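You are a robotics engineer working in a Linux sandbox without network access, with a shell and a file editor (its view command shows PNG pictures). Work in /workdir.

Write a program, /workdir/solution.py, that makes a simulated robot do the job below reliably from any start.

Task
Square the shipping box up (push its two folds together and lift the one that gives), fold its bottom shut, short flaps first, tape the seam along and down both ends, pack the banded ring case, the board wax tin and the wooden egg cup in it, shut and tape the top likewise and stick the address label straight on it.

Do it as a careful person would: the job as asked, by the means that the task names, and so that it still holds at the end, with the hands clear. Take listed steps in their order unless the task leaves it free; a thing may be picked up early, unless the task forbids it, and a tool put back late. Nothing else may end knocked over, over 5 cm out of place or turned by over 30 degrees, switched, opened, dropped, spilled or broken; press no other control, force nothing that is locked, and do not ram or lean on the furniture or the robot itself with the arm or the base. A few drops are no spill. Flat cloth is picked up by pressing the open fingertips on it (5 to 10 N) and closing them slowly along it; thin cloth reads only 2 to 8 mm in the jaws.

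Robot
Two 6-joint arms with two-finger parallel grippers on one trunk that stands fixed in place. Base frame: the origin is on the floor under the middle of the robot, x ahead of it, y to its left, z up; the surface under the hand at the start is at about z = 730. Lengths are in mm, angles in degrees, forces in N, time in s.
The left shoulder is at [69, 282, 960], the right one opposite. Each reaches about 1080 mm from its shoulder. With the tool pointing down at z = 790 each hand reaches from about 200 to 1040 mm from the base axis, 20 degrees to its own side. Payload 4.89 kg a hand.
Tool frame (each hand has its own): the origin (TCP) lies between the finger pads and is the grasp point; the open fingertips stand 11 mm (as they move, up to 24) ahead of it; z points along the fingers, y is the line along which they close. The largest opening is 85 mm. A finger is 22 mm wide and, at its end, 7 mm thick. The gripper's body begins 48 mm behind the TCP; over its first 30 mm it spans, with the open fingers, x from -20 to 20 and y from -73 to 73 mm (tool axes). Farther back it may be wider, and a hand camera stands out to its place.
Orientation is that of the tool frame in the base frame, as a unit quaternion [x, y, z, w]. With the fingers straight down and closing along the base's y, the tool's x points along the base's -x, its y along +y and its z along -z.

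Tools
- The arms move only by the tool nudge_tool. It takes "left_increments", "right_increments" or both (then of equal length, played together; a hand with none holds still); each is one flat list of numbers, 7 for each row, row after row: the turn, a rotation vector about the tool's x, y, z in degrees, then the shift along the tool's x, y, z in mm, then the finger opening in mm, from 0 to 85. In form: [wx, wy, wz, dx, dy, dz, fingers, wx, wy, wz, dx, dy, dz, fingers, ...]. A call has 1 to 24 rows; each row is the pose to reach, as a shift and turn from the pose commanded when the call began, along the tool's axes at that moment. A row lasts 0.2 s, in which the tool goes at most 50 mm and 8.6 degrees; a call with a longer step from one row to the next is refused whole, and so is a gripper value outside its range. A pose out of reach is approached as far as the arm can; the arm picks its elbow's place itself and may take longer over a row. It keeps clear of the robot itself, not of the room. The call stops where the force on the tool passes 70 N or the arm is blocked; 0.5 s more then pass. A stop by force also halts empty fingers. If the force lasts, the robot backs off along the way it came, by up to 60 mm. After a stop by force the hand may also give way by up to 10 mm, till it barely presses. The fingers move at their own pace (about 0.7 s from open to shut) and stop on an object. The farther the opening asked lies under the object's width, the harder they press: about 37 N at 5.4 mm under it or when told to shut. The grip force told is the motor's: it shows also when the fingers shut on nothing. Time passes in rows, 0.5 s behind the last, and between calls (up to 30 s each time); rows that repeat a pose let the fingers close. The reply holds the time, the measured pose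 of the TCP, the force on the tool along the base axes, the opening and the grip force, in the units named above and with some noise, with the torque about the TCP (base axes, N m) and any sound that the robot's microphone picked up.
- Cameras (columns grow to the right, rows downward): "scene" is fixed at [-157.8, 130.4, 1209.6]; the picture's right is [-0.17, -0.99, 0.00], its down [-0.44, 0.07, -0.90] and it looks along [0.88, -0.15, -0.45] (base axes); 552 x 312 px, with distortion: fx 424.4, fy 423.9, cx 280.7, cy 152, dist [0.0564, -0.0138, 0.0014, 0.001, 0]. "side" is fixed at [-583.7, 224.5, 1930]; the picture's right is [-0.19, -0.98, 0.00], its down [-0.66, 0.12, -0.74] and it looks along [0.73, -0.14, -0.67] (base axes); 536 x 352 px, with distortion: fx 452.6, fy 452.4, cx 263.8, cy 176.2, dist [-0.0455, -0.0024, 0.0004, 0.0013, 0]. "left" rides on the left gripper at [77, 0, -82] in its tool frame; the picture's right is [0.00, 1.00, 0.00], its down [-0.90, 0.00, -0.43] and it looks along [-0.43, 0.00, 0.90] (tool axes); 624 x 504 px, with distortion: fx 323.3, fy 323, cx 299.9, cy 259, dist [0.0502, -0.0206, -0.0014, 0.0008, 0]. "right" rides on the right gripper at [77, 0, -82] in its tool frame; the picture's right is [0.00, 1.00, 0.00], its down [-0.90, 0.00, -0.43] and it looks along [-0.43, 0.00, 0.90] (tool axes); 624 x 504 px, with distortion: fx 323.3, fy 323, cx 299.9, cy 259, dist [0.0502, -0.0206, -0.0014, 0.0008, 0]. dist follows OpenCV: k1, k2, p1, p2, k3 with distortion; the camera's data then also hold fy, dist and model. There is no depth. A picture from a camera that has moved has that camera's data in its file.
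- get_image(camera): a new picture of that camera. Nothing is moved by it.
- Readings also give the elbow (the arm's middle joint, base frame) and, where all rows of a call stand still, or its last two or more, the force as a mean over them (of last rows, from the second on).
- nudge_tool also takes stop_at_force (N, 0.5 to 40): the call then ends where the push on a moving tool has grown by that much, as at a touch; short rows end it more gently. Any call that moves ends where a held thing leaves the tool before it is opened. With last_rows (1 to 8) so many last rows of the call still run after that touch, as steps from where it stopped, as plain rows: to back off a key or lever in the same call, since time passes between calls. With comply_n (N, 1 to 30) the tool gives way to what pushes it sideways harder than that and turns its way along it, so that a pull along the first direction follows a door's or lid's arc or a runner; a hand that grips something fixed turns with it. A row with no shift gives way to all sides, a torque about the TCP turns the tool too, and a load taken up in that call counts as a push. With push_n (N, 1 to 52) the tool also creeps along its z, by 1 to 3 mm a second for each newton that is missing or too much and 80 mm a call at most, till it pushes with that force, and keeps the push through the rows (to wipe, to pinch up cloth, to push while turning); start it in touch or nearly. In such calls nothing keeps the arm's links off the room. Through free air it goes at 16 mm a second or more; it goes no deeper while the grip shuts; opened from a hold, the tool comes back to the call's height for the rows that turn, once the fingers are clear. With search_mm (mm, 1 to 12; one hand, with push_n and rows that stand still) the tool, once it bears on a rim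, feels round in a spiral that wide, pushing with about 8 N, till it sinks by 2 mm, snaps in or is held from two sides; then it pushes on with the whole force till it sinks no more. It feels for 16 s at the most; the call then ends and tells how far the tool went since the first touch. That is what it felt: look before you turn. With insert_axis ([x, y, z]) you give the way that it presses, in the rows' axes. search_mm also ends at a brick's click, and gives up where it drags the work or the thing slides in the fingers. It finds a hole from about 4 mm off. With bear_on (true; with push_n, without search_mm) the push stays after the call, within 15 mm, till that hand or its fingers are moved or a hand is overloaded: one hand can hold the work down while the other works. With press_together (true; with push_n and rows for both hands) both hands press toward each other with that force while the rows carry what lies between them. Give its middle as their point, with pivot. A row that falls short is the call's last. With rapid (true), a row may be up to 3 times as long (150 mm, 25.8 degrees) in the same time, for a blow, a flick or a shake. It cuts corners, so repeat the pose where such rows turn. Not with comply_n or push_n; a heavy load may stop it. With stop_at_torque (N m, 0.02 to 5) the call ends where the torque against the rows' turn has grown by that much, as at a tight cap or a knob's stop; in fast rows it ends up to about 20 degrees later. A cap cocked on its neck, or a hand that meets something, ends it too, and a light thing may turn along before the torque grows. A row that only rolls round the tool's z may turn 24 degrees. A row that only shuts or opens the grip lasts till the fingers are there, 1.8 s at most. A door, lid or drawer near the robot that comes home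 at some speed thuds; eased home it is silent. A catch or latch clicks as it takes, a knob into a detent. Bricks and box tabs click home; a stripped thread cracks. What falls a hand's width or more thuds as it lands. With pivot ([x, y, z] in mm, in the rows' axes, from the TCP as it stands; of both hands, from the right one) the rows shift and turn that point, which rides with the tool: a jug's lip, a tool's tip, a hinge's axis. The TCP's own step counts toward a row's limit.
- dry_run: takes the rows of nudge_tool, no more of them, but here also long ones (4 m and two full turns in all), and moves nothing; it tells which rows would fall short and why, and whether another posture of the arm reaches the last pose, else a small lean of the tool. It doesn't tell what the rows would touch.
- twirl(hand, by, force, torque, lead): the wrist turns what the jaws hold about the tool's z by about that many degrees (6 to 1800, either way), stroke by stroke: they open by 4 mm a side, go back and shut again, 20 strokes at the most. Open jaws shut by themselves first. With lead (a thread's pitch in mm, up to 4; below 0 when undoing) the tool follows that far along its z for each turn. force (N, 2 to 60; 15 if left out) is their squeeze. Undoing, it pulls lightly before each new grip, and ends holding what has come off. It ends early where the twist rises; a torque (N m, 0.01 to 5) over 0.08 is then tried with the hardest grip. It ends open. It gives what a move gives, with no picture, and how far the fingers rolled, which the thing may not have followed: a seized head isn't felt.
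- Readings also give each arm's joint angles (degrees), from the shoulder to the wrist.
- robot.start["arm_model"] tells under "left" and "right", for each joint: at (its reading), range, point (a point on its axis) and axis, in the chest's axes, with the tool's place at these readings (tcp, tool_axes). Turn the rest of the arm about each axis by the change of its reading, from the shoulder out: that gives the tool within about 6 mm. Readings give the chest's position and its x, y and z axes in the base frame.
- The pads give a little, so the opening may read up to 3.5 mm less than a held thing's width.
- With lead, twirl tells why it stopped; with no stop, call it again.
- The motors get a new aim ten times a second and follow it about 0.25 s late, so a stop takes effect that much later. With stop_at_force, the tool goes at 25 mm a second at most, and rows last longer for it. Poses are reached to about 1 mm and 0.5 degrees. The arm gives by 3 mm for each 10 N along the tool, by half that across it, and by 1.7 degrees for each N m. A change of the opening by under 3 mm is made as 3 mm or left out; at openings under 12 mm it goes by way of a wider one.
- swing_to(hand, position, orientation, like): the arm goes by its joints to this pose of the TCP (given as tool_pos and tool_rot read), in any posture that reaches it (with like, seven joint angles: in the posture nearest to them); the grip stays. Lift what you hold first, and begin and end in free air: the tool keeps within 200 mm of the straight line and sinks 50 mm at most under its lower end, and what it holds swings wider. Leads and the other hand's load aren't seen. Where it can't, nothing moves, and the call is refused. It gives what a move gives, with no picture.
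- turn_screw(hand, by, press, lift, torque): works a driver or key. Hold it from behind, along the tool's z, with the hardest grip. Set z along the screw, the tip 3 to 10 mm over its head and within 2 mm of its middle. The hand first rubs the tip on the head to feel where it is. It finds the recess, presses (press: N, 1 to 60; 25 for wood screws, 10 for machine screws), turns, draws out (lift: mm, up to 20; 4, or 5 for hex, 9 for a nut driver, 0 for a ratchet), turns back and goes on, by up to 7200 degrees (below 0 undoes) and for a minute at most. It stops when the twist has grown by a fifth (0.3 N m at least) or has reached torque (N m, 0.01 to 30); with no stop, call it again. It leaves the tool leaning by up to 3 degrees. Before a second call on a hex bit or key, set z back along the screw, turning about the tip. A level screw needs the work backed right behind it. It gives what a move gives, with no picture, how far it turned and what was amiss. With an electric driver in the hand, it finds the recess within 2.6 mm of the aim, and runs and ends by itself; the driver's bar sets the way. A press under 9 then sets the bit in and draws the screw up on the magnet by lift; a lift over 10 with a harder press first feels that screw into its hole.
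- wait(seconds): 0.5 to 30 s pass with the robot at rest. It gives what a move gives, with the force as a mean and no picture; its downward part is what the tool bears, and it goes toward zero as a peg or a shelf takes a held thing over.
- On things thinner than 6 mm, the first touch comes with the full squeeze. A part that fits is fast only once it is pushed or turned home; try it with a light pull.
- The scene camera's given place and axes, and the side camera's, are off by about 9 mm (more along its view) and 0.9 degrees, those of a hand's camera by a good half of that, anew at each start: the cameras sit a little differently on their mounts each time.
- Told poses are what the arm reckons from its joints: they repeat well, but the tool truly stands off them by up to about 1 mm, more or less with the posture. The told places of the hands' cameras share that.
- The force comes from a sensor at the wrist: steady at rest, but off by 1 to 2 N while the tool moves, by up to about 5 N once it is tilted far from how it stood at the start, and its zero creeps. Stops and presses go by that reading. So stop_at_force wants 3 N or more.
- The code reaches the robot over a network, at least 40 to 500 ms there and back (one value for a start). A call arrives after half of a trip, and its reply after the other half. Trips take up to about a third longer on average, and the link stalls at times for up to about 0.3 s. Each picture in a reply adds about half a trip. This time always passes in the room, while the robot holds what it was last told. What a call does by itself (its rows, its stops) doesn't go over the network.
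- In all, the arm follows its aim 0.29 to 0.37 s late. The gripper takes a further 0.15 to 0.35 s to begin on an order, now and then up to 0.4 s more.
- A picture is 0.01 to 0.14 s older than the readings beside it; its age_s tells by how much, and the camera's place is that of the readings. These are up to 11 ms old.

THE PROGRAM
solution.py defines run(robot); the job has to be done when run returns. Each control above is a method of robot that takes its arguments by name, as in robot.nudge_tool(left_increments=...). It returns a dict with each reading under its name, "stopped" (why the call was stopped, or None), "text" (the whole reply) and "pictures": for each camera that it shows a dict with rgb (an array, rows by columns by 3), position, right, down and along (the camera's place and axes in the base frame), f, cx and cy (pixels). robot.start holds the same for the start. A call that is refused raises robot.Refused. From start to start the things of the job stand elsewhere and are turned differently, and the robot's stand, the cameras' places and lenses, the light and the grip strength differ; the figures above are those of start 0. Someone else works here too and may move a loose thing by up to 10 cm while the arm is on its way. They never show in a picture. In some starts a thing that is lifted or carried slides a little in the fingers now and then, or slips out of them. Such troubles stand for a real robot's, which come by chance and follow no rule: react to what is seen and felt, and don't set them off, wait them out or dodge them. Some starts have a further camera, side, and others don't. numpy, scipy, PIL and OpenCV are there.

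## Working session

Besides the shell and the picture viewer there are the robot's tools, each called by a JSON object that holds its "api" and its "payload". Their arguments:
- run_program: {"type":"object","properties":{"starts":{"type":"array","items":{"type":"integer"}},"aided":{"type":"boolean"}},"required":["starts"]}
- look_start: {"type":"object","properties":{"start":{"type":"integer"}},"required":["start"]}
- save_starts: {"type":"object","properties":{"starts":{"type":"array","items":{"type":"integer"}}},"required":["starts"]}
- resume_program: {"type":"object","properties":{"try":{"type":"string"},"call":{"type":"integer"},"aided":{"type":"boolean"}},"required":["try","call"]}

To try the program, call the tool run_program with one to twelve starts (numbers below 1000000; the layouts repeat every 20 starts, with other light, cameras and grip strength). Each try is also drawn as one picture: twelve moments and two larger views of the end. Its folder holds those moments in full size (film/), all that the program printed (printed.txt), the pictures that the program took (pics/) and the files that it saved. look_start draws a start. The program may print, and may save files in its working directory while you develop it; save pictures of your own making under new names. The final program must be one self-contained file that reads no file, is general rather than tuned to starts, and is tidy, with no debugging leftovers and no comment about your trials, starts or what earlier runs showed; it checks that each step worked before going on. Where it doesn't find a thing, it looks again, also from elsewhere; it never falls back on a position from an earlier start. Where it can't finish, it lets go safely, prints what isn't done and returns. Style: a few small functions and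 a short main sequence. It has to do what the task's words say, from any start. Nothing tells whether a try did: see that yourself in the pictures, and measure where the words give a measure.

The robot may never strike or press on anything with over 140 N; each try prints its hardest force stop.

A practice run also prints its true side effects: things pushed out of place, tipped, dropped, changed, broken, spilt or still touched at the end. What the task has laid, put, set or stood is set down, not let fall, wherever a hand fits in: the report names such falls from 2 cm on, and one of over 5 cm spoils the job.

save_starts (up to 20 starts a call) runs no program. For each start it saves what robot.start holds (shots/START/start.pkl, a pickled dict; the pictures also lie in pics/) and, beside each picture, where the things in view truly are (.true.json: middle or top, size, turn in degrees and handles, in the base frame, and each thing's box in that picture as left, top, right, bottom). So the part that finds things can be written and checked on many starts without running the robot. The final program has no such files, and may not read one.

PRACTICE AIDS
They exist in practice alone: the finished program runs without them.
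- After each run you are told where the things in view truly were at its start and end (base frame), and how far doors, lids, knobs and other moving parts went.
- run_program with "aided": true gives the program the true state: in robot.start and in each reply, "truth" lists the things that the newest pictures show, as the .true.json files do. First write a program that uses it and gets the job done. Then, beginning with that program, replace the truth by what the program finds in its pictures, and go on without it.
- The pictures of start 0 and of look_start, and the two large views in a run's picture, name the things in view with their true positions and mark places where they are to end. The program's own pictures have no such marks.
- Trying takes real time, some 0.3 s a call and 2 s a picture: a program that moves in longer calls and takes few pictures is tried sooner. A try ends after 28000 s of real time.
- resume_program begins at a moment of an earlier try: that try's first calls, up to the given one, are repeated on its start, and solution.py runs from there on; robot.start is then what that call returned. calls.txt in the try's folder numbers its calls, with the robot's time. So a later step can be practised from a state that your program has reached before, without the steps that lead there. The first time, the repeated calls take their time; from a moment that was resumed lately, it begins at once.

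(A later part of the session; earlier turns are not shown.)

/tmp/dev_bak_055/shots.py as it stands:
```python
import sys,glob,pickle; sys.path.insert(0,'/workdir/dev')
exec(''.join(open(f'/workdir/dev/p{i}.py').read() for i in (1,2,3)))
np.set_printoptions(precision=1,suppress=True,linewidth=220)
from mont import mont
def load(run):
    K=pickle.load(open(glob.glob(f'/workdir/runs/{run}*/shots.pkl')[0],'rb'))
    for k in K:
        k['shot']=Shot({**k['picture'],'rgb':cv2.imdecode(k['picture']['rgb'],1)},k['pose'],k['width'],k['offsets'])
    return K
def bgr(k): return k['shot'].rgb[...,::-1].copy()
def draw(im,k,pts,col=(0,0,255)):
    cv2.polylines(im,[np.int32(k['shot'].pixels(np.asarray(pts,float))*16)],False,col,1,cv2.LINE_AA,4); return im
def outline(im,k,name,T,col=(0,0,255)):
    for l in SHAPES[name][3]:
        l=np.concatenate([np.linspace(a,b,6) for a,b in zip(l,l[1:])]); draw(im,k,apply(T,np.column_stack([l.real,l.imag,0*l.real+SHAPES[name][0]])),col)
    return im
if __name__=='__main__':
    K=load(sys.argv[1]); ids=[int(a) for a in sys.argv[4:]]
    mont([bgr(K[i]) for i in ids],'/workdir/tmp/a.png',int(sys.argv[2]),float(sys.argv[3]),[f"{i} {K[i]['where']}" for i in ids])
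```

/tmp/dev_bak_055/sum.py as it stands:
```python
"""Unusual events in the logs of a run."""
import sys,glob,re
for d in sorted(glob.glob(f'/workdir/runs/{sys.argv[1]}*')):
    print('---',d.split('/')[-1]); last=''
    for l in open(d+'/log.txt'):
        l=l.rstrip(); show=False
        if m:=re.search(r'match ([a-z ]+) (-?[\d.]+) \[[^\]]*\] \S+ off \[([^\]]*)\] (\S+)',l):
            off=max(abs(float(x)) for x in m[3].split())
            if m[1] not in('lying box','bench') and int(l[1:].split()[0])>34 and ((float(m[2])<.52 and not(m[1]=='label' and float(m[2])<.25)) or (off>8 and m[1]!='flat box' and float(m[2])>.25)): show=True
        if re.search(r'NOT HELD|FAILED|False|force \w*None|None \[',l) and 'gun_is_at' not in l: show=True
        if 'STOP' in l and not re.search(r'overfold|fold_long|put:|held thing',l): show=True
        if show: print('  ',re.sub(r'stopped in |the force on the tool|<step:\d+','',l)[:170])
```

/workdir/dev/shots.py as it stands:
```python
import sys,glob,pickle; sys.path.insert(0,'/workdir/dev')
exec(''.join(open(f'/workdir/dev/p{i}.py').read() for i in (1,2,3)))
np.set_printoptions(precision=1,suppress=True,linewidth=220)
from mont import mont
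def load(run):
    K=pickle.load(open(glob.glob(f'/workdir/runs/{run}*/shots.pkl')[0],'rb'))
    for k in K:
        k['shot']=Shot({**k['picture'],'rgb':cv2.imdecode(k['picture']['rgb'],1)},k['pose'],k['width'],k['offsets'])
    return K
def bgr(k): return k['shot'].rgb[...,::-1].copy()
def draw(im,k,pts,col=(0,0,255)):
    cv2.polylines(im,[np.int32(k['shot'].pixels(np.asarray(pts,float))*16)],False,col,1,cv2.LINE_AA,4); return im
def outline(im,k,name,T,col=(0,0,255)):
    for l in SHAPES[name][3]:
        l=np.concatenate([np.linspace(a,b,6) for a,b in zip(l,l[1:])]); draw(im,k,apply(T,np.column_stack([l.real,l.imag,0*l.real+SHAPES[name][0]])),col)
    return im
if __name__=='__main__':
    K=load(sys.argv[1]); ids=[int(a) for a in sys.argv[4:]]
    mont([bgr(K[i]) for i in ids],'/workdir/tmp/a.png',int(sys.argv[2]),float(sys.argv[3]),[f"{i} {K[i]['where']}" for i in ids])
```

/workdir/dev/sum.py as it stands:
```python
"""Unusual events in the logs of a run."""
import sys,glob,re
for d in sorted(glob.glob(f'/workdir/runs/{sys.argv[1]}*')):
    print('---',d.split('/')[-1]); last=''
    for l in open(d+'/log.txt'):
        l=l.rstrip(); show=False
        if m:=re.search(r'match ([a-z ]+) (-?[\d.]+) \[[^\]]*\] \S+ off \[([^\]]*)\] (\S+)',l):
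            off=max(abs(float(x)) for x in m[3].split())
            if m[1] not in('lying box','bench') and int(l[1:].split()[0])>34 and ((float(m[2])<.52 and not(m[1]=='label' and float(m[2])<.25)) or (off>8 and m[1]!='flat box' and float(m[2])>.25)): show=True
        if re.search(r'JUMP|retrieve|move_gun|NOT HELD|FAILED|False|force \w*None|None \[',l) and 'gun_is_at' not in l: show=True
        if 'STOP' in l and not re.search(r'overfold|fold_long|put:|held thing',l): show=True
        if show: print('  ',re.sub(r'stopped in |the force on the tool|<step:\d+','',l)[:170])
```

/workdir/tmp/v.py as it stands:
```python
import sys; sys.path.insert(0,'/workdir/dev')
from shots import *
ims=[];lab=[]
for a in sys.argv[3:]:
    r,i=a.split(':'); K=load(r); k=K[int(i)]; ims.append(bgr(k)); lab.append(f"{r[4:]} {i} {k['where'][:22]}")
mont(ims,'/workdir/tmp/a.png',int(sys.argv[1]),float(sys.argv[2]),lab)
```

{"api": "run_program", "payload": {"starts": [8,15,10,7,3,4,5,6], "aided": true}}

```text
start 8: the program ran to its end; ended at 1173 s after 465 calls; force stops 0; side effects: none; picture: runs/059_start8/film.png
truly, at the start (base frame, mm): shipping box middle [709.0, -36.0, 732.0], turned 151.0 degrees; banded ring case middle [843.0, -352.0, 748.0], turned 113.0 degrees; shipping box inside top [728.0, -2.0, 798.0], turned 151.0 degrees; board wax tin middle [397.0, 128.0, 744.0], turned -70.0 degrees; wooden egg cup middle [454.0, 208.0, 750.0], turned 156.0 degrees; address label middle [642.0, 267.0, 805.0], turned -45.0 degrees; label feeder middle [644.0, 269.0, 767.0], turned -45.0 degrees; wrapping paper roll middle [760.0, 435.0, 855.0], turned -45.0 degrees; shipping box right bottom flap middle [605.0, 107.0, 734.0], turned to -0.0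 degrees (shut 90.0, open 0.0); shipping box back bottom flap middle [633.0, 96.0, 740.0], turned to 0.0 degrees (shut 90.0, open 0.0); shipping box left top flap middle [698.0, -116.0, 738.0], turned to 0.0 degrees (shut 90.0, open 0.0); shipping box front top flap middle [670.0, -105.0, 732.0], turned to 0.0 degrees (shut 90.0, open 0.0); shipping box right wall middle [569.0, 42.0, 734.0], turned to 2.0 degrees (shut 90.0, open 0.0); shipping box back wall middle [595.0, 27.0, 740.0], turned to 178.0 degrees (shut 90.0, open 0.0); packing leaflet middle [947.0, 169.0, 863.0], turned -45.0 degrees; shipping box front bottom flap middle [747.0, 33.0, 732.0], turned to 0.0 degrees (shut 90.0, open 0.0)
truly, at the end (base frame, mm): shipping box middle [645.0, 7.0, 777.0], turned -32.0 degrees; banded ring case middle [645.0, -81.0, 756.0], turned -84.0 degrees; shipping box inside top [609.0, -50.0, 738.0], turned -32.0 degrees; board wax tin middle [594.0, -2.0, 751.0], turned -138.0 degrees; wooden egg cup middle [577.0, -68.0, 756.0], turned -145.0 degrees; address label middle [628.0, -23.0, 825.0], turned -122.0 degrees; wrapping paper roll middle [760.0, 435.0, 855.0], turned -45.0 degrees; label feeder middle [644.0, 269.0, 767.0], turned -45.0 degrees
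truly, parts that move: shipping box right bottom flap turns from 90 (shut) to 0 (open) degrees: -0 at the start, -0.1 to 114.4 on the way, 89.6 at the end; shipping box back bottom flap turns from 90 (shut) to 0 (open) degrees: 0 at the start, 0 to 90.4 on the way, 90 at the end; shipping box left top flap turns from 90 (shut) to 0 (open) degrees: 0 at the start, 0 to 116.5 on the way, 90 at the end; shipping box front top flap turns from 90 (shut) to 0 (open) degrees: 0 at the start, 0 to 90.4 on the way, 90.4 at the end; shipping box right wall turns from 90 (shut) to 0 (open) degrees: 2 at the start, 2 to 135 on the way, 87.2 at the end; shipping box back wall turns from 90 (shut) to 0 (open) degrees: 178 at the start, 45 to 178 on the way, 92.8 at the end; shipping box front bottom flap turns from 90 (shut) to 0 (open) degrees: 0 at the start, 0 to 91.5 on the way, 90 at the end; shipping box back top flap turns from 90 (shut) to 0 (open) degrees: 0 at the start, 0 to 91.2 on the way, 90.2 at the end
The box is packed, taped and labelled.
calls 465, 1172 s

start 15: the program ran to its end; ended at 1277 s after 486 calls; force stops 0; side effects: none; picture: runs/059_start15/film.png
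truly, at the start (base frame, mm): shipping box middle [510.0, -138.0, 732.0], turned -18.0 degrees; banded ring case middle [736.0, -335.0, 748.0], turned 78.0 degrees; shipping box inside top [498.0, -176.0, 798.0], turned -18.0 degrees; board wax tin middle [365.0, -44.0, 744.0], turned 17.0 degrees; wooden egg cup middle [706.0, -6.0, 750.0], turned -80.0 degrees; address label middle [568.0, 136.0, 805.0], turned -46.0 degrees; label feeder middle [570.0, 138.0, 767.0], turned -46.0 degrees; wrapping paper roll middle [689.0, 293.0, 855.0], turned -45.0 degrees; shipping box right bottom flap middle [640.0, -258.0, 734.0], turned to -0.0 degrees (shut 90.0, open 0.0); shipping box back bottom flap middle [610.0, -253.0, 740.0], turned to 0.0 degrees (shut 90.0, open 0.0); red tape gun middle [852.0, -352.0, 759.0], turned 67.0 degrees; shipping box left top flap middle [504.0, -57.0, 738.0], turned to 0.0 degrees (shut 90.0, open 0.0); shipping box right wall middle [663.0, -187.0, 734.0], turned to 2.0 degrees (shut 90.0, open 0.0); shipping box front top flap middle [534.0, -63.0, 732.0], turned to 0.0 degrees (shut 90.0, open 0.0); shipping box back wall middle [634.0, -178.0, 740.0], turned to 178.0 degrees (shut 90.0, open 0.0); shipping box front bottom flap middle [486.0, -213.0, 732.0], turned to 0.0 degrees (shut 90.0, open 0.0)
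truly, at the end (base frame, mm): shipping box middle [580.0, -136.0, 777.0], turned -35.0 degrees; banded ring case middle [570.0, -221.0, 756.0], turned -85.0 degrees; shipping box inside top [542.0, -190.0, 738.0], turned -35.0 degrees; board wax tin middle [525.0, -146.0, 751.0], turned -36.0 degrees; wooden egg cup middle [510.0, -210.0, 756.0], turned 66.0 degrees; address label middle [564.0, -165.0, 825.0], turned -125.0 degrees; shipping box back top flap middle [527.0, -221.0, 823.0], turned to 90.2 degrees (shut 90.0, open 0.0); shipping box back wall middle [509.0, -249.0, 777.0], turned to 92.7 degrees (shut 90.0, open 0.0); shipping box right top flap middle [596.0, -230.0, 819.0], turned to 90.0 degrees (shut 90.0, open 0.0); wrapping paper roll middle [689.0, 293.0, 855.0], turned -45.0 degrees; shipping box left top flap middle [493.0, -155.0, 819.0], turned to 90.0 degrees (shut 90.0, open 0.0); shipping box front top flap middle [561.0, -163.0, 823.0], turned to 90.4 degrees (shut 90.0, open 0.0); shipping box right wall middle [624.0, -247.0, 777.0], turned to 87.3 degrees (shut 90.0, open 0.0); shipping box back bottom flap middle [527.0, -221.0, 732.0], turned to 90.0 degrees (shut 90.0, open 0.0); shipping box left wall middle [464.0, -137.0, 777.0], turned to 87.3 degrees (shut 90.0, open 0.0); shipping box left bottom flap middle [493.0, -155.0, 735.0], turned to 89.6 degrees (shut 90.0, open 0.0)
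truly, parts that move: shipping box right bottom flap turns from 90 (shut) to 0 (open) degrees: -0 at the start, -0 to 116.3 on the way, 89.7 at the end; shipping box back bottom flap turns from 90 (shut) to 0 (open) degrees: 0 at the start, 0 to 90.4 on the way, 90 at the end; shipping box left top flap turns from 90 (shut) to 0 (open) degrees: 0 at the start, 0 to 115.6 on the way, 90 at the end; shipping box right wall turns from 90 (shut) to 0 (open) degrees: 2 at the start, 2 to 135 on the way, 87.3 at the end; shipping box front top flap turns from 90 (shut) to 0 (open) degrees: 0 at the start, 0 to 90.4 on the way, 90.4 at the end; shipping box back wall turns from 90 (shut) to 0 (open) degrees: 178 at the start, 45 to 178 on the way, 92.7 at the end; shipping box front bottom flap turns from 90 (shut) to 0 (open) degrees: 0 at the start, 0 to 91.7 on the way, 90 at the end; shipping box left bottom flap turns from 90 (shut) to 0 (open) degrees: 0 at the start, 0 to 116.3 on the way, 89.6 at the end
The box is packed, taped and labelled.
calls 486, 1277 s

start 10: the program ran to its end; ended at 1135 s after 519 calls; force stops 0; side effects: none; picture: runs/059_start10/film.png
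truly, at the start (base frame, mm): shipping box middle [809.0, -72.0, 732.0], turned -66.0 degrees; banded ring case middle [897.0, -331.0, 748.0], turned 162.0 degrees; shipping box inside top [773.0, -88.0, 798.0], turned -66.0 degrees; board wax tin middle [706.0, 67.0, 744.0], turned -43.0 degrees; wooden egg cup middle [554.0, 60.0, 750.0], turned 150.0 degrees; address label middle [707.0, 228.0, 805.0], turned -45.0 degrees; label feeder middle [710.0, 230.0, 767.0], turned -45.0 degrees; shipping box back bottom flap middle [790.0, -222.0, 740.0], turned to 0.0 degrees (shut 90.0, open 0.0); wrapping paper roll middle [866.0, 399.0, 855.0], turned -45.0 degrees; shipping box right bottom flap middle [806.0, -248.0, 734.0], turned to -0.0 degrees (shut 90.0, open 0.0); shipping box left bottom flap middle [728.0, -75.0, 738.0], turned to 0.0 degrees (shut 90.0, open 0.0); shipping box left wall middle [797.0, -44.0, 738.0], turned to 2.0 degrees (shut 90.0, open 0.0); shipping box front bottom flap middle [737.0, -104.0, 732.0], turned to 0.0 degrees (shut 90.0, open 0.0); shipping box back wall middle [862.0, -190.0, 740.0], turned to 178.0 degrees (shut 90.0, open 0.0); shipping box left top flap middle [865.0, -14.0, 738.0], turned to 0.0 degrees (shut 90.0, open 0.0); shipping box right wall middle [874.0, -218.0, 734.0], turned to 2.0 degrees (shut 90.0, open 0.0)
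truly, at the end (base frame, mm): shipping box middle [711.0, 9.0, 777.0], turned -33.0 degrees; banded ring case middle [711.0, -75.0, 756.0], turned 97.0 degrees; shipping box inside top [675.0, -47.0, 738.0], turned -33.0 degrees; board wax tin middle [660.0, -1.0, 751.0], turned 9.0 degrees; wooden egg cup middle [644.0, -66.0, 756.0], turned -136.0 degrees; address label middle [694.0, -19.0, 825.0], turned -123.0 degrees
truly, parts that move: shipping box back bottom flap turns from 90 (shut) to 0 (open) degrees: 0 at the start, -1 to 90.4 on the way, 90 at the end; shipping box right bottom flap turns from 90 (shut) to 0 (open) degrees: -0 at the start, -0.1 to 106.8 on the way, 89.6 at the end; shipping box left bottom flap turns from 90 (shut) to 0 (open) degrees: 0 at the start, 0 to 119.3 on the way, 89.6 at the end; shipping box left wall turns from 90 (shut) to 0 (open) degrees: 2 at the start, 2 to 135 on the way, 87.1 at the end; shipping box front bottom flap turns from 90 (shut) to 0 (open) degrees: 0 at the start, -0.4 to 91.2 on the way, 90 at the end; shipping box back wall turns from 90 (shut) to 0 (open) degrees: 178 at the start, 45 to 178 on the way, 92.9 at the end; shipping box left top flap turns from 90 (shut) to 0 (open) degrees: 0 at the start, 0 to 116 on the way, 90 at the end; shipping box right wall turns from 90 (shut) to 0 (open) degrees: 2 at the start, 2 to 135 on the way, 87.1 at the end
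The box is packed, taped and labelled.
calls 519, 1135 s

start 7: the program ran to its end; ended at 972 s after 432 calls; force stops 0; side effects: none; picture: runs/059_start7/film.png
truly, at the start (base frame, mm): shipping box middle [640.0, 17.0, 732.0], turned -60.0 degrees; banded ring case middle [872.0, -371.0, 748.0], turned -71.0 degrees; shipping box inside top [606.0, -3.0, 798.0], turned -60.0 degrees; board wax tin middle [480.0, 115.0, 744.0], turned 84.0 degrees; wooden egg cup middle [539.0, 216.0, 750.0], turned 129.0 degrees; address label middle [680.0, 264.0, 805.0], turned -22.0 degrees; label feeder middle [681.0, 267.0, 767.0], turned -22.0 degrees; shipping box back bottom flap middle [637.0, -135.0, 740.0], turned to 0.0 degrees (shut 90.0, open 0.0); shipping box right bottom flap middle [656.0, -159.0, 734.0], turned to -0.0 degrees (shut 90.0, open 0.0); shipping box left wall middle [625.0, 43.0, 738.0], turned to 2.0 degrees (shut 90.0, open 0.0); shipping box left bottom flap middle [560.0, 5.0, 738.0], turned to 0.0 degrees (shut 90.0, open 0.0); shipping box left top flap middle [690.0, 81.0, 738.0], turned to 0.0 degrees (shut 90.0, open 0.0); shipping box back wall middle [705.0, -95.0, 740.0], turned to 178.0 degrees (shut 90.0, open 0.0); shipping box right wall middle [721.0, -122.0, 734.0], turned to 2.0 degrees (shut 90.0, open 0.0); shipping box front bottom flap middle [572.0, -23.0, 732.0], turned to 0.0 degrees (shut 90.0, open 0.0); shipping box front top flap middle [708.0, 57.0, 732.0], turned to 0.0 degrees (shut 90.0, open 0.0)
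truly, at the end (base frame, mm): banded ring case middle [680.0, -118.0, 756.0], turned 95.0 degrees; shipping box inside top [646.0, -87.0, 738.0], turned -33.0 degrees; board wax tin middle [627.0, -41.0, 751.0], turned 19.0 degrees; wooden egg cup middle [612.0, -107.0, 756.0], turned -173.0 degrees; address label middle [674.0, -64.0, 825.0], turned -123.0 degrees; label feeder middle [681.0, 267.0, 767.0], turned -22.0 degrees; wrapping paper roll middle [796.0, 399.0, 855.0], turned -45.0 degrees; shipping box back top flap middle [633.0, -118.0, 823.0], turned to 90.2 degrees (shut 90.0, open 0.0); shipping box back wall middle [615.0, -146.0, 777.0], turned to 92.9 degrees (shut 90.0, open 0.0)
truly, parts that move: shipping box back bottom flap turns from 90 (shut) to 0 (open) degrees: 0 at the start, -0.8 to 90.4 on the way, 90 at the end; shipping box right bottom flap turns from 90 (shut) to 0 (open) degrees: -0 at the start, -0 to 107.6 on the way, 89.6 at the end; shipping box left wall turns from 90 (shut) to 0 (open) degrees: 2 at the start, 2 to 135 on the way, 87.1 at the end; shipping box left bottom flap turns from 90 (shut) to 0 (open) degrees: 0 at the start, -0.1 to 120 on the way, 89.6 at the end; shipping box left top flap turns from 90 (shut) to 0 (open) degrees: 0 at the start, 0 to 115.4 on the way, 90 at the end; shipping box back wall turns from 90 (shut) to 0 (open) degrees: 178 at the start, 45 to 178 on the way, 92.9 at the end; shipping box right wall turns from 90 (shut) to 0 (open) degrees: 2 at the start, 2 to 135 on the way, 87.1 at the end; shipping box front bottom flap turns from 90 (shut) to 0 (open) degrees: 0 at the start, 0 to 91.2 on the way, 90 at the end
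The box is packed, taped and labelled.
calls 432, 972 s

start 3: the program ran to its end; ended at 1183 s after 483 calls; force stops 0; side effects: none; picture: runs/059_start3/film.png
truly, at the start (base frame, mm): shipping box middle [697.0, 25.0, 732.0], turned -45.0 degrees; banded ring case middle [868.0, -218.0, 748.0], turned 39.0 degrees; shipping box inside top [668.0, -3.0, 798.0], turned -45.0 degrees; board wax tin middle [619.0, 155.0, 744.0], turned -90.0 degrees; wooden egg cup middle [433.0, 173.0, 750.0], turned -14.0 degrees; address label middle [677.0, 303.0, 805.0], turned -45.0 degrees; label feeder middle [680.0, 305.0, 767.0], turned -45.0 degrees; wrapping paper roll middle [796.0, 470.0, 855.0], turned -45.0 degrees; shipping box left top flap middle [728.0, 99.0, 738.0], turned to 0.0 degrees (shut 90.0, open 0.0); shipping box front top flap middle [752.0, 80.0, 732.0], turned to 0.0 degrees (shut 90.0, open 0.0); packing leaflet middle [982.0, 204.0, 863.0], turned -45.0 degrees; shipping box back bottom flap middle [733.0, -123.0, 740.0], turned to 0.0 degrees (shut 90.0, open 0.0); shipping box left wall middle [675.0, 46.0, 738.0], turned to 2.0 degrees (shut 90.0, open 0.0); shipping box right bottom flap middle [757.0, -142.0, 734.0], turned to -0.0 degrees (shut 90.0, open 0.0); shipping box front bottom flap middle [641.0, -31.0, 732.0], turned to 0.0 degrees (shut 90.0, open 0.0); shipping box left bottom flap middle [622.0, -7.0, 738.0], turned to 0.0 degrees (shut 90.0, open 0.0)
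truly, at the end (base frame, mm): shipping box middle [677.0, 42.0, 777.0], turned -32.0 degrees; banded ring case middle [673.0, -43.0, 756.0], turned 97.0 degrees; shipping box inside top [641.0, -14.0, 738.0], turned -32.0 degrees; board wax tin middle [623.0, 31.0, 751.0], turned -80.0 degrees; wooden egg cup middle [608.0, -34.0, 756.0], turned 44.0 degrees; address label middle [662.0, 10.0, 825.0], turned -122.0 degrees; label feeder middle [680.0, 305.0, 767.0], turned -45.0 degrees; wrapping paper roll middle [796.0, 470.0, 855.0], turned -45.0 degrees
truly, parts that move: shipping box left top flap turns from 90 (shut) to 0 (open) degrees: 0 at the start, 0 to 114.8 on the way, 90 at the end; shipping box front top flap turns from 90 (shut) to 0 (open) degrees: 0 at the start, 0 to 90.4 on the way, 90.4 at the end; shipping box back bottom flap turns from 90 (shut) to 0 (open) degrees: 0 at the start, -0.6 to 90.4 on the way, 90 at the end; shipping box left wall turns from 90 (shut) to 0 (open) degrees: 2 at the start, 2 to 135 on the way, 87.1 at the end; shipping box right bottom flap turns from 90 (shut) to 0 (open) degrees: -0 at the start, -0 to 113.1 on the way, 89.6 at the end; shipping box front bottom flap turns from 90 (shut) to 0 (open) degrees: 0 at the start, 0 to 91.2 on the way, 90 at the end; shipping box left bottom flap turns from 90 (shut) to 0 (open) degrees: 0 at the start, -0.1 to 120.1 on the way, 89.6 at the end; shipping box back wall turns from 90 (shut) to 0 (open) degrees: 178 at the start, 45 to 178 on the way, 92.9 at the end
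The box is packed, taped and labelled.
calls 483, 1183 s

start 4: the program ran to its end; ended at 265 s after 112 calls; force stops 0; side effects: none; picture: runs/059_start4/film.png
truly, at the start (base frame, mm): shipping box middle [593.0, -102.0, 732.0], turned -68.0 degrees; banded ring case middle [788.0, -449.0, 748.0], turned 166.0 degrees; shipping box inside top [556.0, -117.0, 798.0], turned -68.0 degrees; board wax tin middle [734.0, 55.0, 744.0], turned -180.0 degrees; wooden egg cup middle [401.0, -3.0, 750.0], turned -129.0 degrees; address label middle [605.0, 126.0, 805.0], turned -58.0 degrees; wrapping paper roll middle [760.0, 293.0, 855.0], turned -45.0 degrees; label feeder middle [608.0, 128.0, 767.0], turned -58.0 degrees; shipping box right bottom flap middle [583.0, -278.0, 734.0], turned to -0.0 degrees (shut 90.0, open 0.0); shipping box right wall middle [653.0, -251.0, 734.0], turned to 2.0 degrees (shut 90.0, open 0.0); shipping box back bottom flap middle [568.0, -252.0, 740.0], turned to 0.0 degrees (shut 90.0, open 0.0); shipping box back wall middle [642.0, -222.0, 740.0], turned to 178.0 degrees (shut 90.0, open 0.0); shipping box right top flap middle [722.0, -222.0, 734.0], turned to -0.0 degrees (shut 90.0, open 0.0); shipping box back top flap middle [715.0, -193.0, 740.0], turned to 0.0 degrees (shut 90.0, open 0.0); shipping box left top flap middle [652.0, -46.0, 738.0], turned to 0.0 degrees (shut 90.0, open 0.0); shipping box front top flap middle [666.0, -72.0, 732.0], turned to 0.0 degrees (shut 90.0, open 0.0)
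truly, at the end (base frame, mm): shipping box middle [628.0, -184.0, 732.0], turned -48.0 degrees; banded ring case middle [481.0, 55.0, 748.0], turned -180.0 degrees; shipping box inside top [598.0, -211.0, 798.0], turned -48.0 degrees; board wax tin middle [734.0, 55.0, 744.0], turned -180.0 degrees; wooden egg cup middle [401.0, -3.0, 750.0], turned -129.0 degrees; address label middle [605.0, 126.0, 805.0], turned -58.0 degrees; shipping box back bottom flap middle [651.0, -330.0, 774.0], turned to 0.0 degrees (shut 90.0, open 0.0); shipping box left bottom flap middle [550.0, -209.0, 755.0], turned to 0.0 degrees (shut 90.0, open 0.0); shipping box right bottom flap middle [676.0, -352.0, 751.0], turned to -0.0 degrees (shut 90.0, open 0.0); shipping box front bottom flap middle [569.0, -237.0, 732.0], turned to 0.0 degrees (shut 90.0, open 0.0); wrapping paper roll middle [760.0, 293.0, 855.0], turned -45.0 degrees; shipping box back wall middle [710.0, -277.0, 774.0], turned to 163.0 degrees (shut 90.0, open 0.0); shipping box left wall middle [606.0, -159.0, 755.0], turned to 17.0 degrees (shut 90.0, open 0.0)
truly, parts that move: shipping box right bottom flap turns from 90 (shut) to 0 (open) degrees: -0 at the start, -0 to -0 on the way, -0 at the end; shipping box right wall turns from 90 (shut) to 0 (open) degrees: 2 at the start, 2 to 42.7 on the way, 17 at the end; shipping box back bottom flap turns from 90 (shut) to 0 (open) degrees: 0 at the start, 0 to 0 on the way, 0 at the end; shipping box back wall turns from 90 (shut) to 0 (open) degrees: 178 at the start, 137.3 to 178 on the way, 163 at the end; shipping box right top flap turns from 90 (shut) to 0 (open) degrees: -0 at the start, -0.1 to -0 on the way, -0.1 at the end; shipping box back top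 flap turns from 90 (shut) to 0 (open) degrees: 0 at the start, 0 to 0 on the way, 0 at the end; shipping box left top flap turns from 90 (shut) to 0 (open) degrees: 0 at the start, 0 to 0 on the way, 0 at the end; shipping box front top flap turns from 90 (shut) to 0 (open) degrees: 0 at the start, 0 to 0 on the way, 0 at the end
Stopped: the flat box was not found. Not done: square the box up, stand it bottom up, shut and tape its bottom, turn it upright, pack the goods, shut and tape its top, stick the label on.
calls 112, 265 s

start 5: the program ran to its end; ended at 1100 s after 448 calls; force stops 0; side effects: none; picture: runs/059_start5/film.png
truly, at the start (base frame, mm): shipping box middle [657.0, -137.0, 732.0], turned -19.0 degrees; banded ring case middle [860.0, -388.0, 748.0], turned 4.0 degrees; shipping box inside top [644.0, -175.0, 798.0], turned -19.0 degrees; board wax tin middle [456.0, -15.0, 744.0], turned 59.0 degrees; wooden egg cup middle [520.0, 79.0, 750.0], turned 169.0 degrees; address label middle [640.0, 159.0, 805.0], turned -49.0 degrees; label feeder middle [642.0, 161.0, 767.0], turned -49.0 degrees; wrapping paper roll middle [796.0, 329.0, 855.0], turned -45.0 degrees; shipping box left bottom flap middle [604.0, -198.0, 738.0], turned to 0.0 degrees (shut 90.0, open 0.0); shipping box front bottom flap middle [631.0, -212.0, 732.0], turned to 0.0 degrees (shut 90.0, open 0.0); shipping box back bottom flap middle [754.0, -254.0, 740.0], turned to 0.0 degrees (shut 90.0, open 0.0); shipping box left wall middle [628.0, -127.0, 738.0], turned to 2.0 degrees (shut 90.0, open 0.0); shipping box right bottom flap middle [784.0, -260.0, 734.0], turned to -0.0 degrees (shut 90.0, open 0.0); shipping box back wall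 middle [780.0, -179.0, 740.0], turned to 178.0 degrees (shut 90.0, open 0.0); shipping box right wall middle [808.0, -189.0, 734.0], turned to 2.0 degrees (shut 90.0, open 0.0); shipping box left top flap middle [653.0, -56.0, 738.0], turned to 0.0 degrees (shut 90.0, open 0.0)
truly, at the end (base frame, mm): shipping box middle [682.0, -99.0, 777.0], turned -33.0 degrees; banded ring case middle [680.0, -191.0, 756.0], turned 96.0 degrees; shipping box inside top [646.0, -156.0, 738.0], turned -33.0 degrees; board wax tin middle [628.0, -112.0, 751.0], turned -8.0 degrees; wooden egg cup middle [615.0, -176.0, 756.0], turned -148.0 degrees; address label middle [668.0, -131.0, 825.0], turned -122.0 degrees; shipping box back top flap middle [633.0, -187.0, 823.0], turned to 90.2 degrees (shut 90.0, open 0.0); shipping box back wall middle [615.0, -215.0, 777.0], turned to 92.8 degrees (shut 90.0, open 0.0); shipping box left top flap middle [596.0, -122.0, 819.0], turned to 90.0 degrees (shut 90.0, open 0.0); wrapping paper roll middle [796.0, 329.0, 855.0], turned -45.0 degrees; shipping box right top flap middle [701.0, -193.0, 819.0], turned to 90.0 degrees (shut 90.0, open 0.0); shipping box front top flap middle [664.0, -127.0, 823.0], turned to 90.4 degrees (shut 90.0, open 0.0)
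truly, parts that move: shipping box left bottom flap turns from 90 (shut) to 0 (open) degrees: 0 at the start, 0 to 116.8 on the way, 89.6 at the end; shipping box front bottom flap turns from 90 (shut) to 0 (open) degrees: 0 at the start, 0 to 91.6 on the way, 90 at the end; shipping box back bottom flap turns from 90 (shut) to 0 (open) degrees: 0 at the start, 0 to 90.4 on the way, 90 at the end; shipping box left wall turns from 90 (shut) to 0 (open) degrees: 2 at the start, 2 to 135 on the way, 87.2 at the end; shipping box right bottom flap turns from 90 (shut) to 0 (open) degrees: -0 at the start, -0 to 114.9 on the way, 89.7 at the end; shipping box back wall turns from 90 (shut) to 0 (open) degrees: 178 at the start, 45 to 178 on the way, 92.8 at the end; shipping box right wall turns from 90 (shut) to 0 (open) degrees: 2 at the start, 2 to 135 on the way, 87.2 at the end; shipping box left top flap turns from 90 (shut) to 0 (open) degrees: 0 at the start, 0 to 114.8 on the way, 90 at the end
The box is packed, taped and labelled.
calls 448, 1100 s

start 6: the program ran to its end; ended at 1195 s after 461 calls; force stops 0; side effects: none; picture: runs/059_start6/film.png
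truly, at the start (base frame, mm): shipping box middle [661.0, -11.0, 732.0], turned -45.0 degrees; banded ring case middle [776.0, -290.0, 748.0], turned 97.0 degrees; shipping box inside top [633.0, -39.0, 798.0], turned -45.0 degrees; board wax tin middle [576.0, 168.0, 744.0], turned -44.0 degrees; wooden egg cup middle [507.0, 97.0, 750.0], turned 45.0 degrees; address label middle [642.0, 267.0, 805.0], turned -45.0 degrees; wrapping paper roll middle [760.0, 435.0, 855.0], turned -45.0 degrees; label feeder middle [644.0, 269.0, 767.0], turned -45.0 degrees; shipping box left bottom flap middle [587.0, -42.0, 738.0], turned to 0.0 degrees (shut 90.0, open 0.0); shipping box front bottom flap middle [605.0, -66.0, 732.0], turned to 0.0 degrees (shut 90.0, open 0.0); shipping box back bottom flap middle [697.0, -158.0, 740.0], turned to 0.0 degrees (shut 90.0, open 0.0); packing leaflet middle [947.0, 169.0, 863.0], turned -45.0 degrees; shipping box left top flap middle [693.0, 64.0, 738.0], turned to 0.0 degrees (shut 90.0, open 0.0); shipping box front top flap middle [717.0, 45.0, 732.0], turned to 0.0 degrees (shut 90.0, open 0.0); shipping box left wall middle [640.0, 11.0, 738.0], turned to 2.0 degrees (shut 90.0, open 0.0); shipping box back wall middle [753.0, -103.0, 740.0], turned to 178.0 degrees (shut 90.0, open 0.0)
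truly, at the end (base frame, mm): shipping box middle [648.0, 6.0, 777.0], turned -34.0 degrees; banded ring case middle [645.0, -80.0, 756.0], turned 95.0 degrees; shipping box inside top [611.0, -50.0, 738.0], turned -34.0 degrees; board wax tin middle [595.0, -5.0, 751.0], turned 177.0 degrees; wooden egg cup middle [580.0, -69.0, 756.0], turned 118.0 degrees; address label middle [632.0, -23.0, 825.0], turned -123.0 degrees; wrapping paper roll middle [760.0, 435.0, 855.0], turned -45.0 degrees; label feeder middle [644.0, 269.0, 767.0], turned -45.0 degrees
truly, parts that move: shipping box left bottom flap turns from 90 (shut) to 0 (open) degrees: 0 at the start, -0.2 to 119.4 on the way, 89.6 at the end; shipping box front bottom flap turns from 90 (shut) to 0 (open) degrees: 0 at the start, 0 to 91.2 on the way, 90 at the end; shipping box back bottom flap turns from 90 (shut) to 0 (open) degrees: 0 at the start, -0.6 to 90.4 on the way, 90 at the end; shipping box left top flap turns from 90 (shut) to 0 (open) degrees: 0 at the start, 0 to 115.9 on the way, 90 at the end; shipping box front top flap turns from 90 (shut) to 0 (open) degrees: 0 at the start, 0 to 90.4 on the way, 90.4 at the end; shipping box left wall turns from 90 (shut) to 0 (open) degrees: 2 at the start, 2 to 135 on the way, 87.2 at the end; shipping box back wall turns from 90 (shut) to 0 (open) degrees: 178 at the start, 45 to 178 on the way, 92.8 at the end; shipping box back top flap turns from 90 (shut) to 0 (open) degrees: 0 at the start, -0.7 to 91.2 on the way, 90.2 at the end
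The box is packed, taped and labelled.
calls 461, 1195 s
```

```bash
cd /workdir; python dev/sum.py 059; awk '/===== 1/,0' runs/059_start4/log.txt | tail -22 | cut -c1-150
```

```text
--- 059_start10
   [101 201s] raise_fold:739<square_up:785 force None [31.3 38.4]
   [102 202s] feel:196<_feel:1298 force None [32.4 38. ]
   [104 209s] < raise_fold False
   [193 412s] match shut box 0.52 [686.1 -48.8 841.5] 148.9 off [-10.3   4.7] -0.0
   [196 416s] > move_gun
   [408 870s] match shut box 0.50 [680.2 -48.  777. ] 147.0 off [-3.3  4.7] -0.0
   [486 1045s] match label 0.83 [715.  239.2 730. ] 46.3 off [12.2  2.2] 1.3
   [489 1049s] match label 0.87 [715.  239.2 730. ] 46.3 off [12.2  2.2] 1.3
--- 059_start15
--- 059_start3
   [61 132s] match wax tin 0.43 [471.4  85.5 730. ] -150.0 off [-1.  1.] 0.0
   [168 400s]   NOT HELD right 25 0.0 0 fetch_gun:1079<lay_tape:1091
   [168 400s]   NOT HELD right 25 0.0 0 fetch_gun:1080<lay_tape:1091
   [168 400s]   NOT HELD right 25 0.0 0 return_gun:1063<fetch_gun:1083
   [168 400s]   NOT HELD right 25 0.0 0 return_gun:1069<fetch_gun:1083
   [168 400s] > retrieve_gun
   [173 409s] match tape gun 0.70 [1014.1 -139.5  730. ] 55.1 off [29.1 15.1] 55.1
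   [176 413s] match tape gun 0.71 [1014.1 -139.5  730. ] 55.1 off [29.1 15.1] 55.1
   [381 904s] match shut box 0.46 [645.2 -15.2 777. ] 147.5 off [-3.3  3.7] -0.0
   [481 1176s] match label 0.45 [661.6   9.4 748. ] -32.5 off [ 1.2 -1.8] -0.0
--- 059_start4
   [74 169s] raise_fold:739<square_up:785 force None [35.2 42.7]
   [75 171s] feel:196<_feel:1298 force None [35.9 41.9]
   [77 178s] < raise_fold False
   [90 220s] < raise_fold False
   [95 231s] match flat box 0.29 [ 659.3 -233.5  730. ] -49.7 off [-9.7 -8.7] -1.2
   [98 235s] match flat box 0.33 [ 659.3 -233.5  730. ] -49.7 off [-9.7 -8.7] -1.2
   [101 240s] match flat box 0.30 [ 667.  -224.3  730. ] -48.3 off [ -5.7 -66.7] 0.3
   [104 246s] match flat box 0.10 [ 758.1 -200.5  730. ] -138.5 off [-222.7    1.3] -89.9
   [107 253s] match flat box 0.08 [ 575.8 -248.2  730. ] 40.5 off [ 211.3 -134.7] 89.0
   [107 253s] FAILED Trouble('the flat box was not found') step:1327 square_up:784 align_flat:718 find:488 locate:481
--- 059_start5
   [123 292s] match open box 0.47 [ 648.3 -150.9  841.5] -33.0 off [0.6 2.6] 0.0
--- 059_start6
--- 059_start7
   [133 292s] match shut box 0.61 [657.6 -90.6 841.5] 147.8 off [-9.3  3.7] -0.9
   [430 965s] match label 0.77 [674.5 -64.4 748. ] -32.2 off [10.2  2.2] -0.0
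--- 059_start8
   [72 182s] raise_fold:739<square_up:785 force None [31.6 38.6]
   [73 183s] feel:196<_feel:1298 force None [32.7 38.1]
   [75 191s] < raise_fold False
   [463 1165s] match label 0.51 [628.2 -23.7 748. ] -32.5 off [-0.8 -0.8] -0.0
[69 148s] match flat box 0.61 [ 673.1 -235.1  730. ] -48.6 off [ 0.3 -0.7] 19.5
[69 148s] > raise_fold 28
[74 169s] raise_fold:739<square_up:785 force None [35.2 42.7] 
[75 171s] feel:196<_feel:1298 force None [35.9 41.9] 
[75 171s]   feel right [ 26.8 -31.2   9.3] raise_fold:741
[77 178s] < raise_fold False
[82 190s]   pic 14 T [629.0, -187.0, 732.0] -48.0 0 bw=178 lw=2 rw=2
[82 190s] match flat box 0.59 [ 672.2 -235.   730. ] -48.6 off [-0.7 -0.7] -0.0
[82 190s] > raise_fold 33
[88 212s]   feel right [ 4.7 -4.1  3.2] raise_fold:741
[90 220s] < raise_fold False
[95 231s]   pic 15 T [628.0, -184.0, 732.0] -48.0 0 bw=163 lw=17 rw=17
[95 231s] match flat box 0.29 [ 659.3 -233.5  730. ] -49.7 off [-9.7 -8.7] -1.2
[98 235s]   pic 16 T [628.0, -184.0, 732.0] -48.0 0 bw=163 lw=17 rw=17
[98 235s] match flat box 0.33 [ 659.3 -233.5  730. ] -49.7 off [-9.7 -8.7] -1.2
[101 240s]   pic 17 T [628.0, -184.0, 732.0] -48.0 0 bw=163 lw=17 rw=17
[101 240s] match flat box 0.30 [ 667.  -224.3  730. ] -48.3 off [ -5.7 -66.7] 0.3
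[104 246s]   pic 18 T [628.0, -184.0, 732.0] -48.0 0 bw=163 lw=17 rw=17
[104 246s] match flat box 0.10 [ 758.1 -200.5  730. ] -138.5 off [-222.7    1.3] -89.9
[107 253s]   pic 19 T [628.0, -184.0, 732.0] -48.0 0 bw=163 lw=17 rw=17
[107 253s] match flat box 0.08 [ 575.8 -248.2  730. ] 40.5 off [ 211.3 -134.7] 89.0
[107 253s] FAILED Trouble('the flat box was not found') step:1327 square_up:784 align_flat:718 find:488 locate:481
```

```bash
cd /workdir && awk '/===== 7/,0' runs/059_start10/log.txt | cut -c1-150; awk '/===== 7/,0' runs/059_start7/log.txt | cut -c1-150; grep -B4 -A16 "> move_gun" runs/059_start10/log.txt | cut -c1-130;  grep -B8 -A12 "> retrieve_gun" runs/059_start3/log.txt | cut -c1-130; python tmp/v.py 4 0.62 059_start8:-1 059_start15:-1 059_start10:-1 059_start7:-1 059_start3:-1 059_start5:-1 059_start6:-1 059_start10:-3
```

```text
[471 1018s] ===== 7 stick the label on
[474 1020s]   pic 48 T [713.0, 10.0, 777.0] -33.0 90 bbf=90 btf=90 bw=93 fbf=90 ftf=90 lbf=90 ltf=90 lw=87 rbf=90 rtf=90 rw=87
[474 1020s] match shut box 0.64 [679.1 -46.8 777. ] -33.0 off [-0.3 -0.3] 0.0
[476 1025s] > peel_label
[479 1029s]   pic 49 T [713.0, 10.0, 777.0] -33.0 90 bbf=90 btf=90 bw=93 fbf=90 ftf=90 lbf=90 ltf=90 lw=87 rbf=90 rtf=90 rw=87
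[479 1029s] match label 0.87 [707.9 229.  730. ] 45.0 off [0.2 0.2] -0.0
[483 1037s]   TRUE address label [707.0, 228.0, 805.0] -> [715.0, 239.0, 805.0] -44.0 tilt 0
[486 1045s]   pic 50 T [713.0, 10.0, 777.0] -33.0 90 bbf=90 btf=90 bw=93 fbf=90 ftf=90 lbf=90 ltf=90 lw=87 rbf=90 rtf=90 rw=87
[486 1045s] match label 0.83 [715.  239.2 730. ] 46.3 off [12.2  2.2] 1.3
[489 1049s]   pic 51 T [713.0, 10.0, 777.0] -33.0 90 bbf=90 btf=90 bw=93 fbf=90 ftf=90 lbf=90 ltf=90 lw=87 rbf=90 rtf=90 rw=87
[489 1049s] match label 0.87 [715.  239.2 730. ] 46.3 off [12.2  2.2] 1.3
[493 1058s]   TRUE address label [715.0, 239.0, 805.0] -> [717.0, 241.0, 814.0] -44.0 tilt 0
[494 1060s]   TRUE address label [717.0, 241.0, 814.0] -> [721.0, 245.0, 826.0] -44.0 tilt 0
[495 1065s]   TRUE address label [721.0, 245.0, 826.0] -> [704.0, 229.0, 935.0] -44.0 tilt 67
[496 1065s]   pic 52 T [713.0, 10.0, 777.0] -33.0 90 bbf=90 btf=90 bw=93 fbf=90 ftf=90 lbf=90 ltf=90 lw=87 rbf=90 rtf=90 rw=87
[496 1065s] match label 0.21 [712.8 273.4 730. ] 46.3 off [23.2 25.2] 0.0
[497 1070s]   TRUE address label [704.0, 229.0, 935.0] -> [733.0, -42.0, 936.0] -123.0 tilt 66
[498 1076s]   TRUE address label [733.0, -42.0, 936.0] -> [713.0, -29.0, 872.0] -123.0 tilt 40
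[499 1080s]   TRUE address label [713.0, -29.0, 872.0] -> [699.0, -20.0, 835.0] -123.0 tilt 0
[503 1094s] stick_label:1179<step:1327 STOP stopped in row 3 (right hand): the held thing left the tool; the comma [1.2 0.6] 
[509 1108s] stick_label:1183<step:1327 STOP stopped in row 5 (right hand): the held thing left the tool; the comma [2.2 0.7] 
[517 1129s]   pic 53 T [711.0, 9.0, 777.0] -33.0 90 bbf=90 btf=90 bw=93 fbf=90 ftf=90 lbf=90 ltf=90 lw=87 rbf=90 rtf=90 rw=87
[517 1129s] match label 0.73 [694.5 -19.6 748. ] -33.0 off [-1.8 -0.8] 0.0
[397 878s] ===== 7 stick the label on
[400 880s]   pic 39 T [680.0, -29.0, 777.0] -33.0 90 bbf=90 btf=90 bw=93 fbf=90 ftf=90 lbf=90 ltf=90 lw=87 rbf=90 rtf=90 rw=87
[400 880s] match shut box 0.62 [647.6 -87.9 777. ] -32.2 off [-0.3 -0.3] -0.0
[402 886s] > peel_label
[405 890s]   pic 40 T [680.0, -29.0, 777.0] -33.0 90 bbf=90 btf=90 bw=93 fbf=90 ftf=90 lbf=90 ltf=90 lw=87 rbf=90 rtf=90 rw=87
[405 890s] match label 0.88 [679.7 263.3 730. ] 68.7 off [ 0.2 -0.8] 0.0
[409 898s]   TRUE address label [680.0, 264.0, 805.0] -> [681.0, 266.0, 813.0] -22.0 tilt 0
[410 901s]   TRUE address label [681.0, 266.0, 813.0] -> [684.0, 274.0, 825.0] -22.0 tilt 0
[411 906s]   TRUE address label [684.0, 274.0, 825.0] -> [676.0, 257.0, 931.0] -21.0 tilt 67
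[412 906s]   pic 41 T [680.0, -29.0, 777.0] -33.0 90 bbf=90 btf=90 bw=93 fbf=90 ftf=90 lbf=90 ltf=90 lw=87 rbf=90 rtf=90 rw=87
[412 906s] match label 0.01 [715.7 276.3 730. ] 68.7 off [ 25.2 -28.8] 0.0
[413 912s]   TRUE address label [676.0, 257.0, 931.0] -> [713.0, -61.0, 927.0] -114.0 tilt 69
[414 913s]   TRUE address label [713.0, -61.0, 927.0] -> [707.0, -85.0, 931.0] -122.0 tilt 67
[415 919s]   TRUE address label [707.0, -85.0, 931.0] -> [688.0, -73.0, 869.0] -122.0 tilt 37
[416 923s]   TRUE address label [688.0, -73.0, 869.0] -> [675.0, -65.0, 831.0] -122.0 tilt 0
[430 965s]   pic 42 T [682.0, -30.0, 777.0] -33.0 90 bbf=90 btf=90 bw=93 fbf=90 ftf=90 lbf=90 ltf=90 lw=87 rbf=90 rtf=90 rw=87
[430 965s] match label 0.77 [674.5 -64.4 748. ] -32.2 off [10.2  2.2] -0.0
[193 412s] match shut box 0.52 [686.1 -48.8 841.5] 148.9 off [-10.3   4.7] -0.0
[193 412s] > take_gun
[196 416s]   pic 22 T [646.0, -104.0, 841.0] -31.0 90 bbf=90 bw=93 fbf=90 ftf=2 lbf=90 lw=87 rbf=90 rw=87
[196 416s] match tape gun 0.69 [1087.1 -210.1  730. ] 55.4 off [-0.9  1.1] 2.9
[196 416s] > move_gun
[201 431s]   TRUE red tape gun [1088.0, -213.0, 759.0] -> [1073.0, -213.0, 759.0] 55.0 tilt 0
[207 440s]   pic 23 T [646.0, -104.0, 841.0] -31.0 90 bbf=90 bw=93 fbf=90 ftf=2 lbf=90 lw=87 rbf=90 rw=87
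[207 440s] match tape gun 0.69 [1073.7 -209.2  730. ] 54.6 off [1.1 0.1] -0.7
[210 452s] > gun_is_at
[211 452s]   pic 24 T [646.0, -104.0, 841.0] -31.0 90 bbf=90 bw=93 fbf=90 ftf=2 lbf=90 lw=87 rbf=90 rw=87
[211 452s] match hub 0.78 [1085.3 -178.1  730. ] 54.6 off [-3.  0.] 0.0
[211 452s] < gun_is_at True
[214 462s]   TRUE red tape gun [1074.0, -212.0, 759.0] -> [928.0, -217.0, 876.0] 66.0 tilt 70
[215 467s]   TRUE red tape gun [928.0, -217.0, 876.0] -> [899.0, -181.0, 939.0] 148.0 tilt 90
[215 467s] > gun_is_at
[216 467s]   pic 25 T [646.0, -104.0, 841.0] -31.0 90 bbf=90 bw=93 fbf=90 ftf=2 lbf=90 lw=87 rbf=90 rw=87
[216 467s] match hub 0.81 [ 909.  -153.   902.1] 145.5 off [-1. -1.] -0.0
[216 467s] < gun_is_at True
[217 468s]   feel right [ 1.1  0.2 -0.8] fetch_gun:1081
[218 472s]   TRUE red tape gun [899.0, -181.0, 939.0] -> [867.0, -162.0, 941.0] 149.0 tilt 89
[219 473s]   feel right [ 2.6 -1.1 -0.5] land:1047
[163 390s] < gun_is_at True
[166 398s] fetch_gun:1079<lay_tape:1091 STOP stopped in row 5 (right hand): the held thing left the tool; the comma [7.1 3. ] 
[168 400s]   feel right [ 1.6 -0.1 -2.5] fetch_gun:1079
[168 400s]   NOT HELD right 25 0.0 0 fetch_gun:1079<lay_tape:1091
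[168 400s]   NOT HELD right 25 0.0 0 fetch_gun:1080<lay_tape:1091
[168 400s] > return_gun
[168 400s]   NOT HELD right 25 0.0 0 return_gun:1063<fetch_gun:1083
[168 400s]   NOT HELD right 25 0.0 0 return_gun:1069<fetch_gun:1083
[168 400s] > retrieve_gun
[173 409s]   pic 20 T [610.0, -69.0, 841.0] -30.0 90 bbf=90 btf=1 bw=93 fbf=90 ftf=1 lbf=90 lw=87 rbf=90 rw=87
[173 409s] match tape gun 0.70 [1014.1 -139.5  730. ] 55.1 off [29.1 15.1] 55.1
[176 413s]   pic 21 T [610.0, -69.0, 841.0] -30.0 90 bbf=90 btf=1 bw=93 fbf=90 ftf=1 lbf=90 lw=87 rbf=90 rw=87
[176 413s] match tape gun 0.71 [1014.1 -139.5  730. ] 55.1 off [29.1 15.1] 55.1
[176 413s] > take_gun
[179 417s]   pic 22 T [610.0, -69.0, 841.0] -30.0 90 bbf=90 btf=1 bw=93 fbf=90 ftf=1 lbf=90 lw=87 rbf=90 rw=87
[179 417s] match tape gun 0.71 [1014.1 -139.4  730. ] 55.1 off [0.1 0.1] 0.0
[181 423s] > gun_is_at
[182 423s]   pic 23 T [610.0, -69.0, 841.0] -30.0 90 bbf=90 btf=1 bw=93 fbf=90 ftf=1 lbf=90 lw=87 rbf=90 rw=87
[182 423s] match hub 0.75 [1027.6 -108.6  730. ] 55.1 off [-2. -2.] 0.0
[182 423s] < gun_is_at True
[185 434s]   TRUE red tape gun [1016.0, -142.0, 760.0] -> [892.0, -180.0, 875.0] 65.0 tilt 75
```

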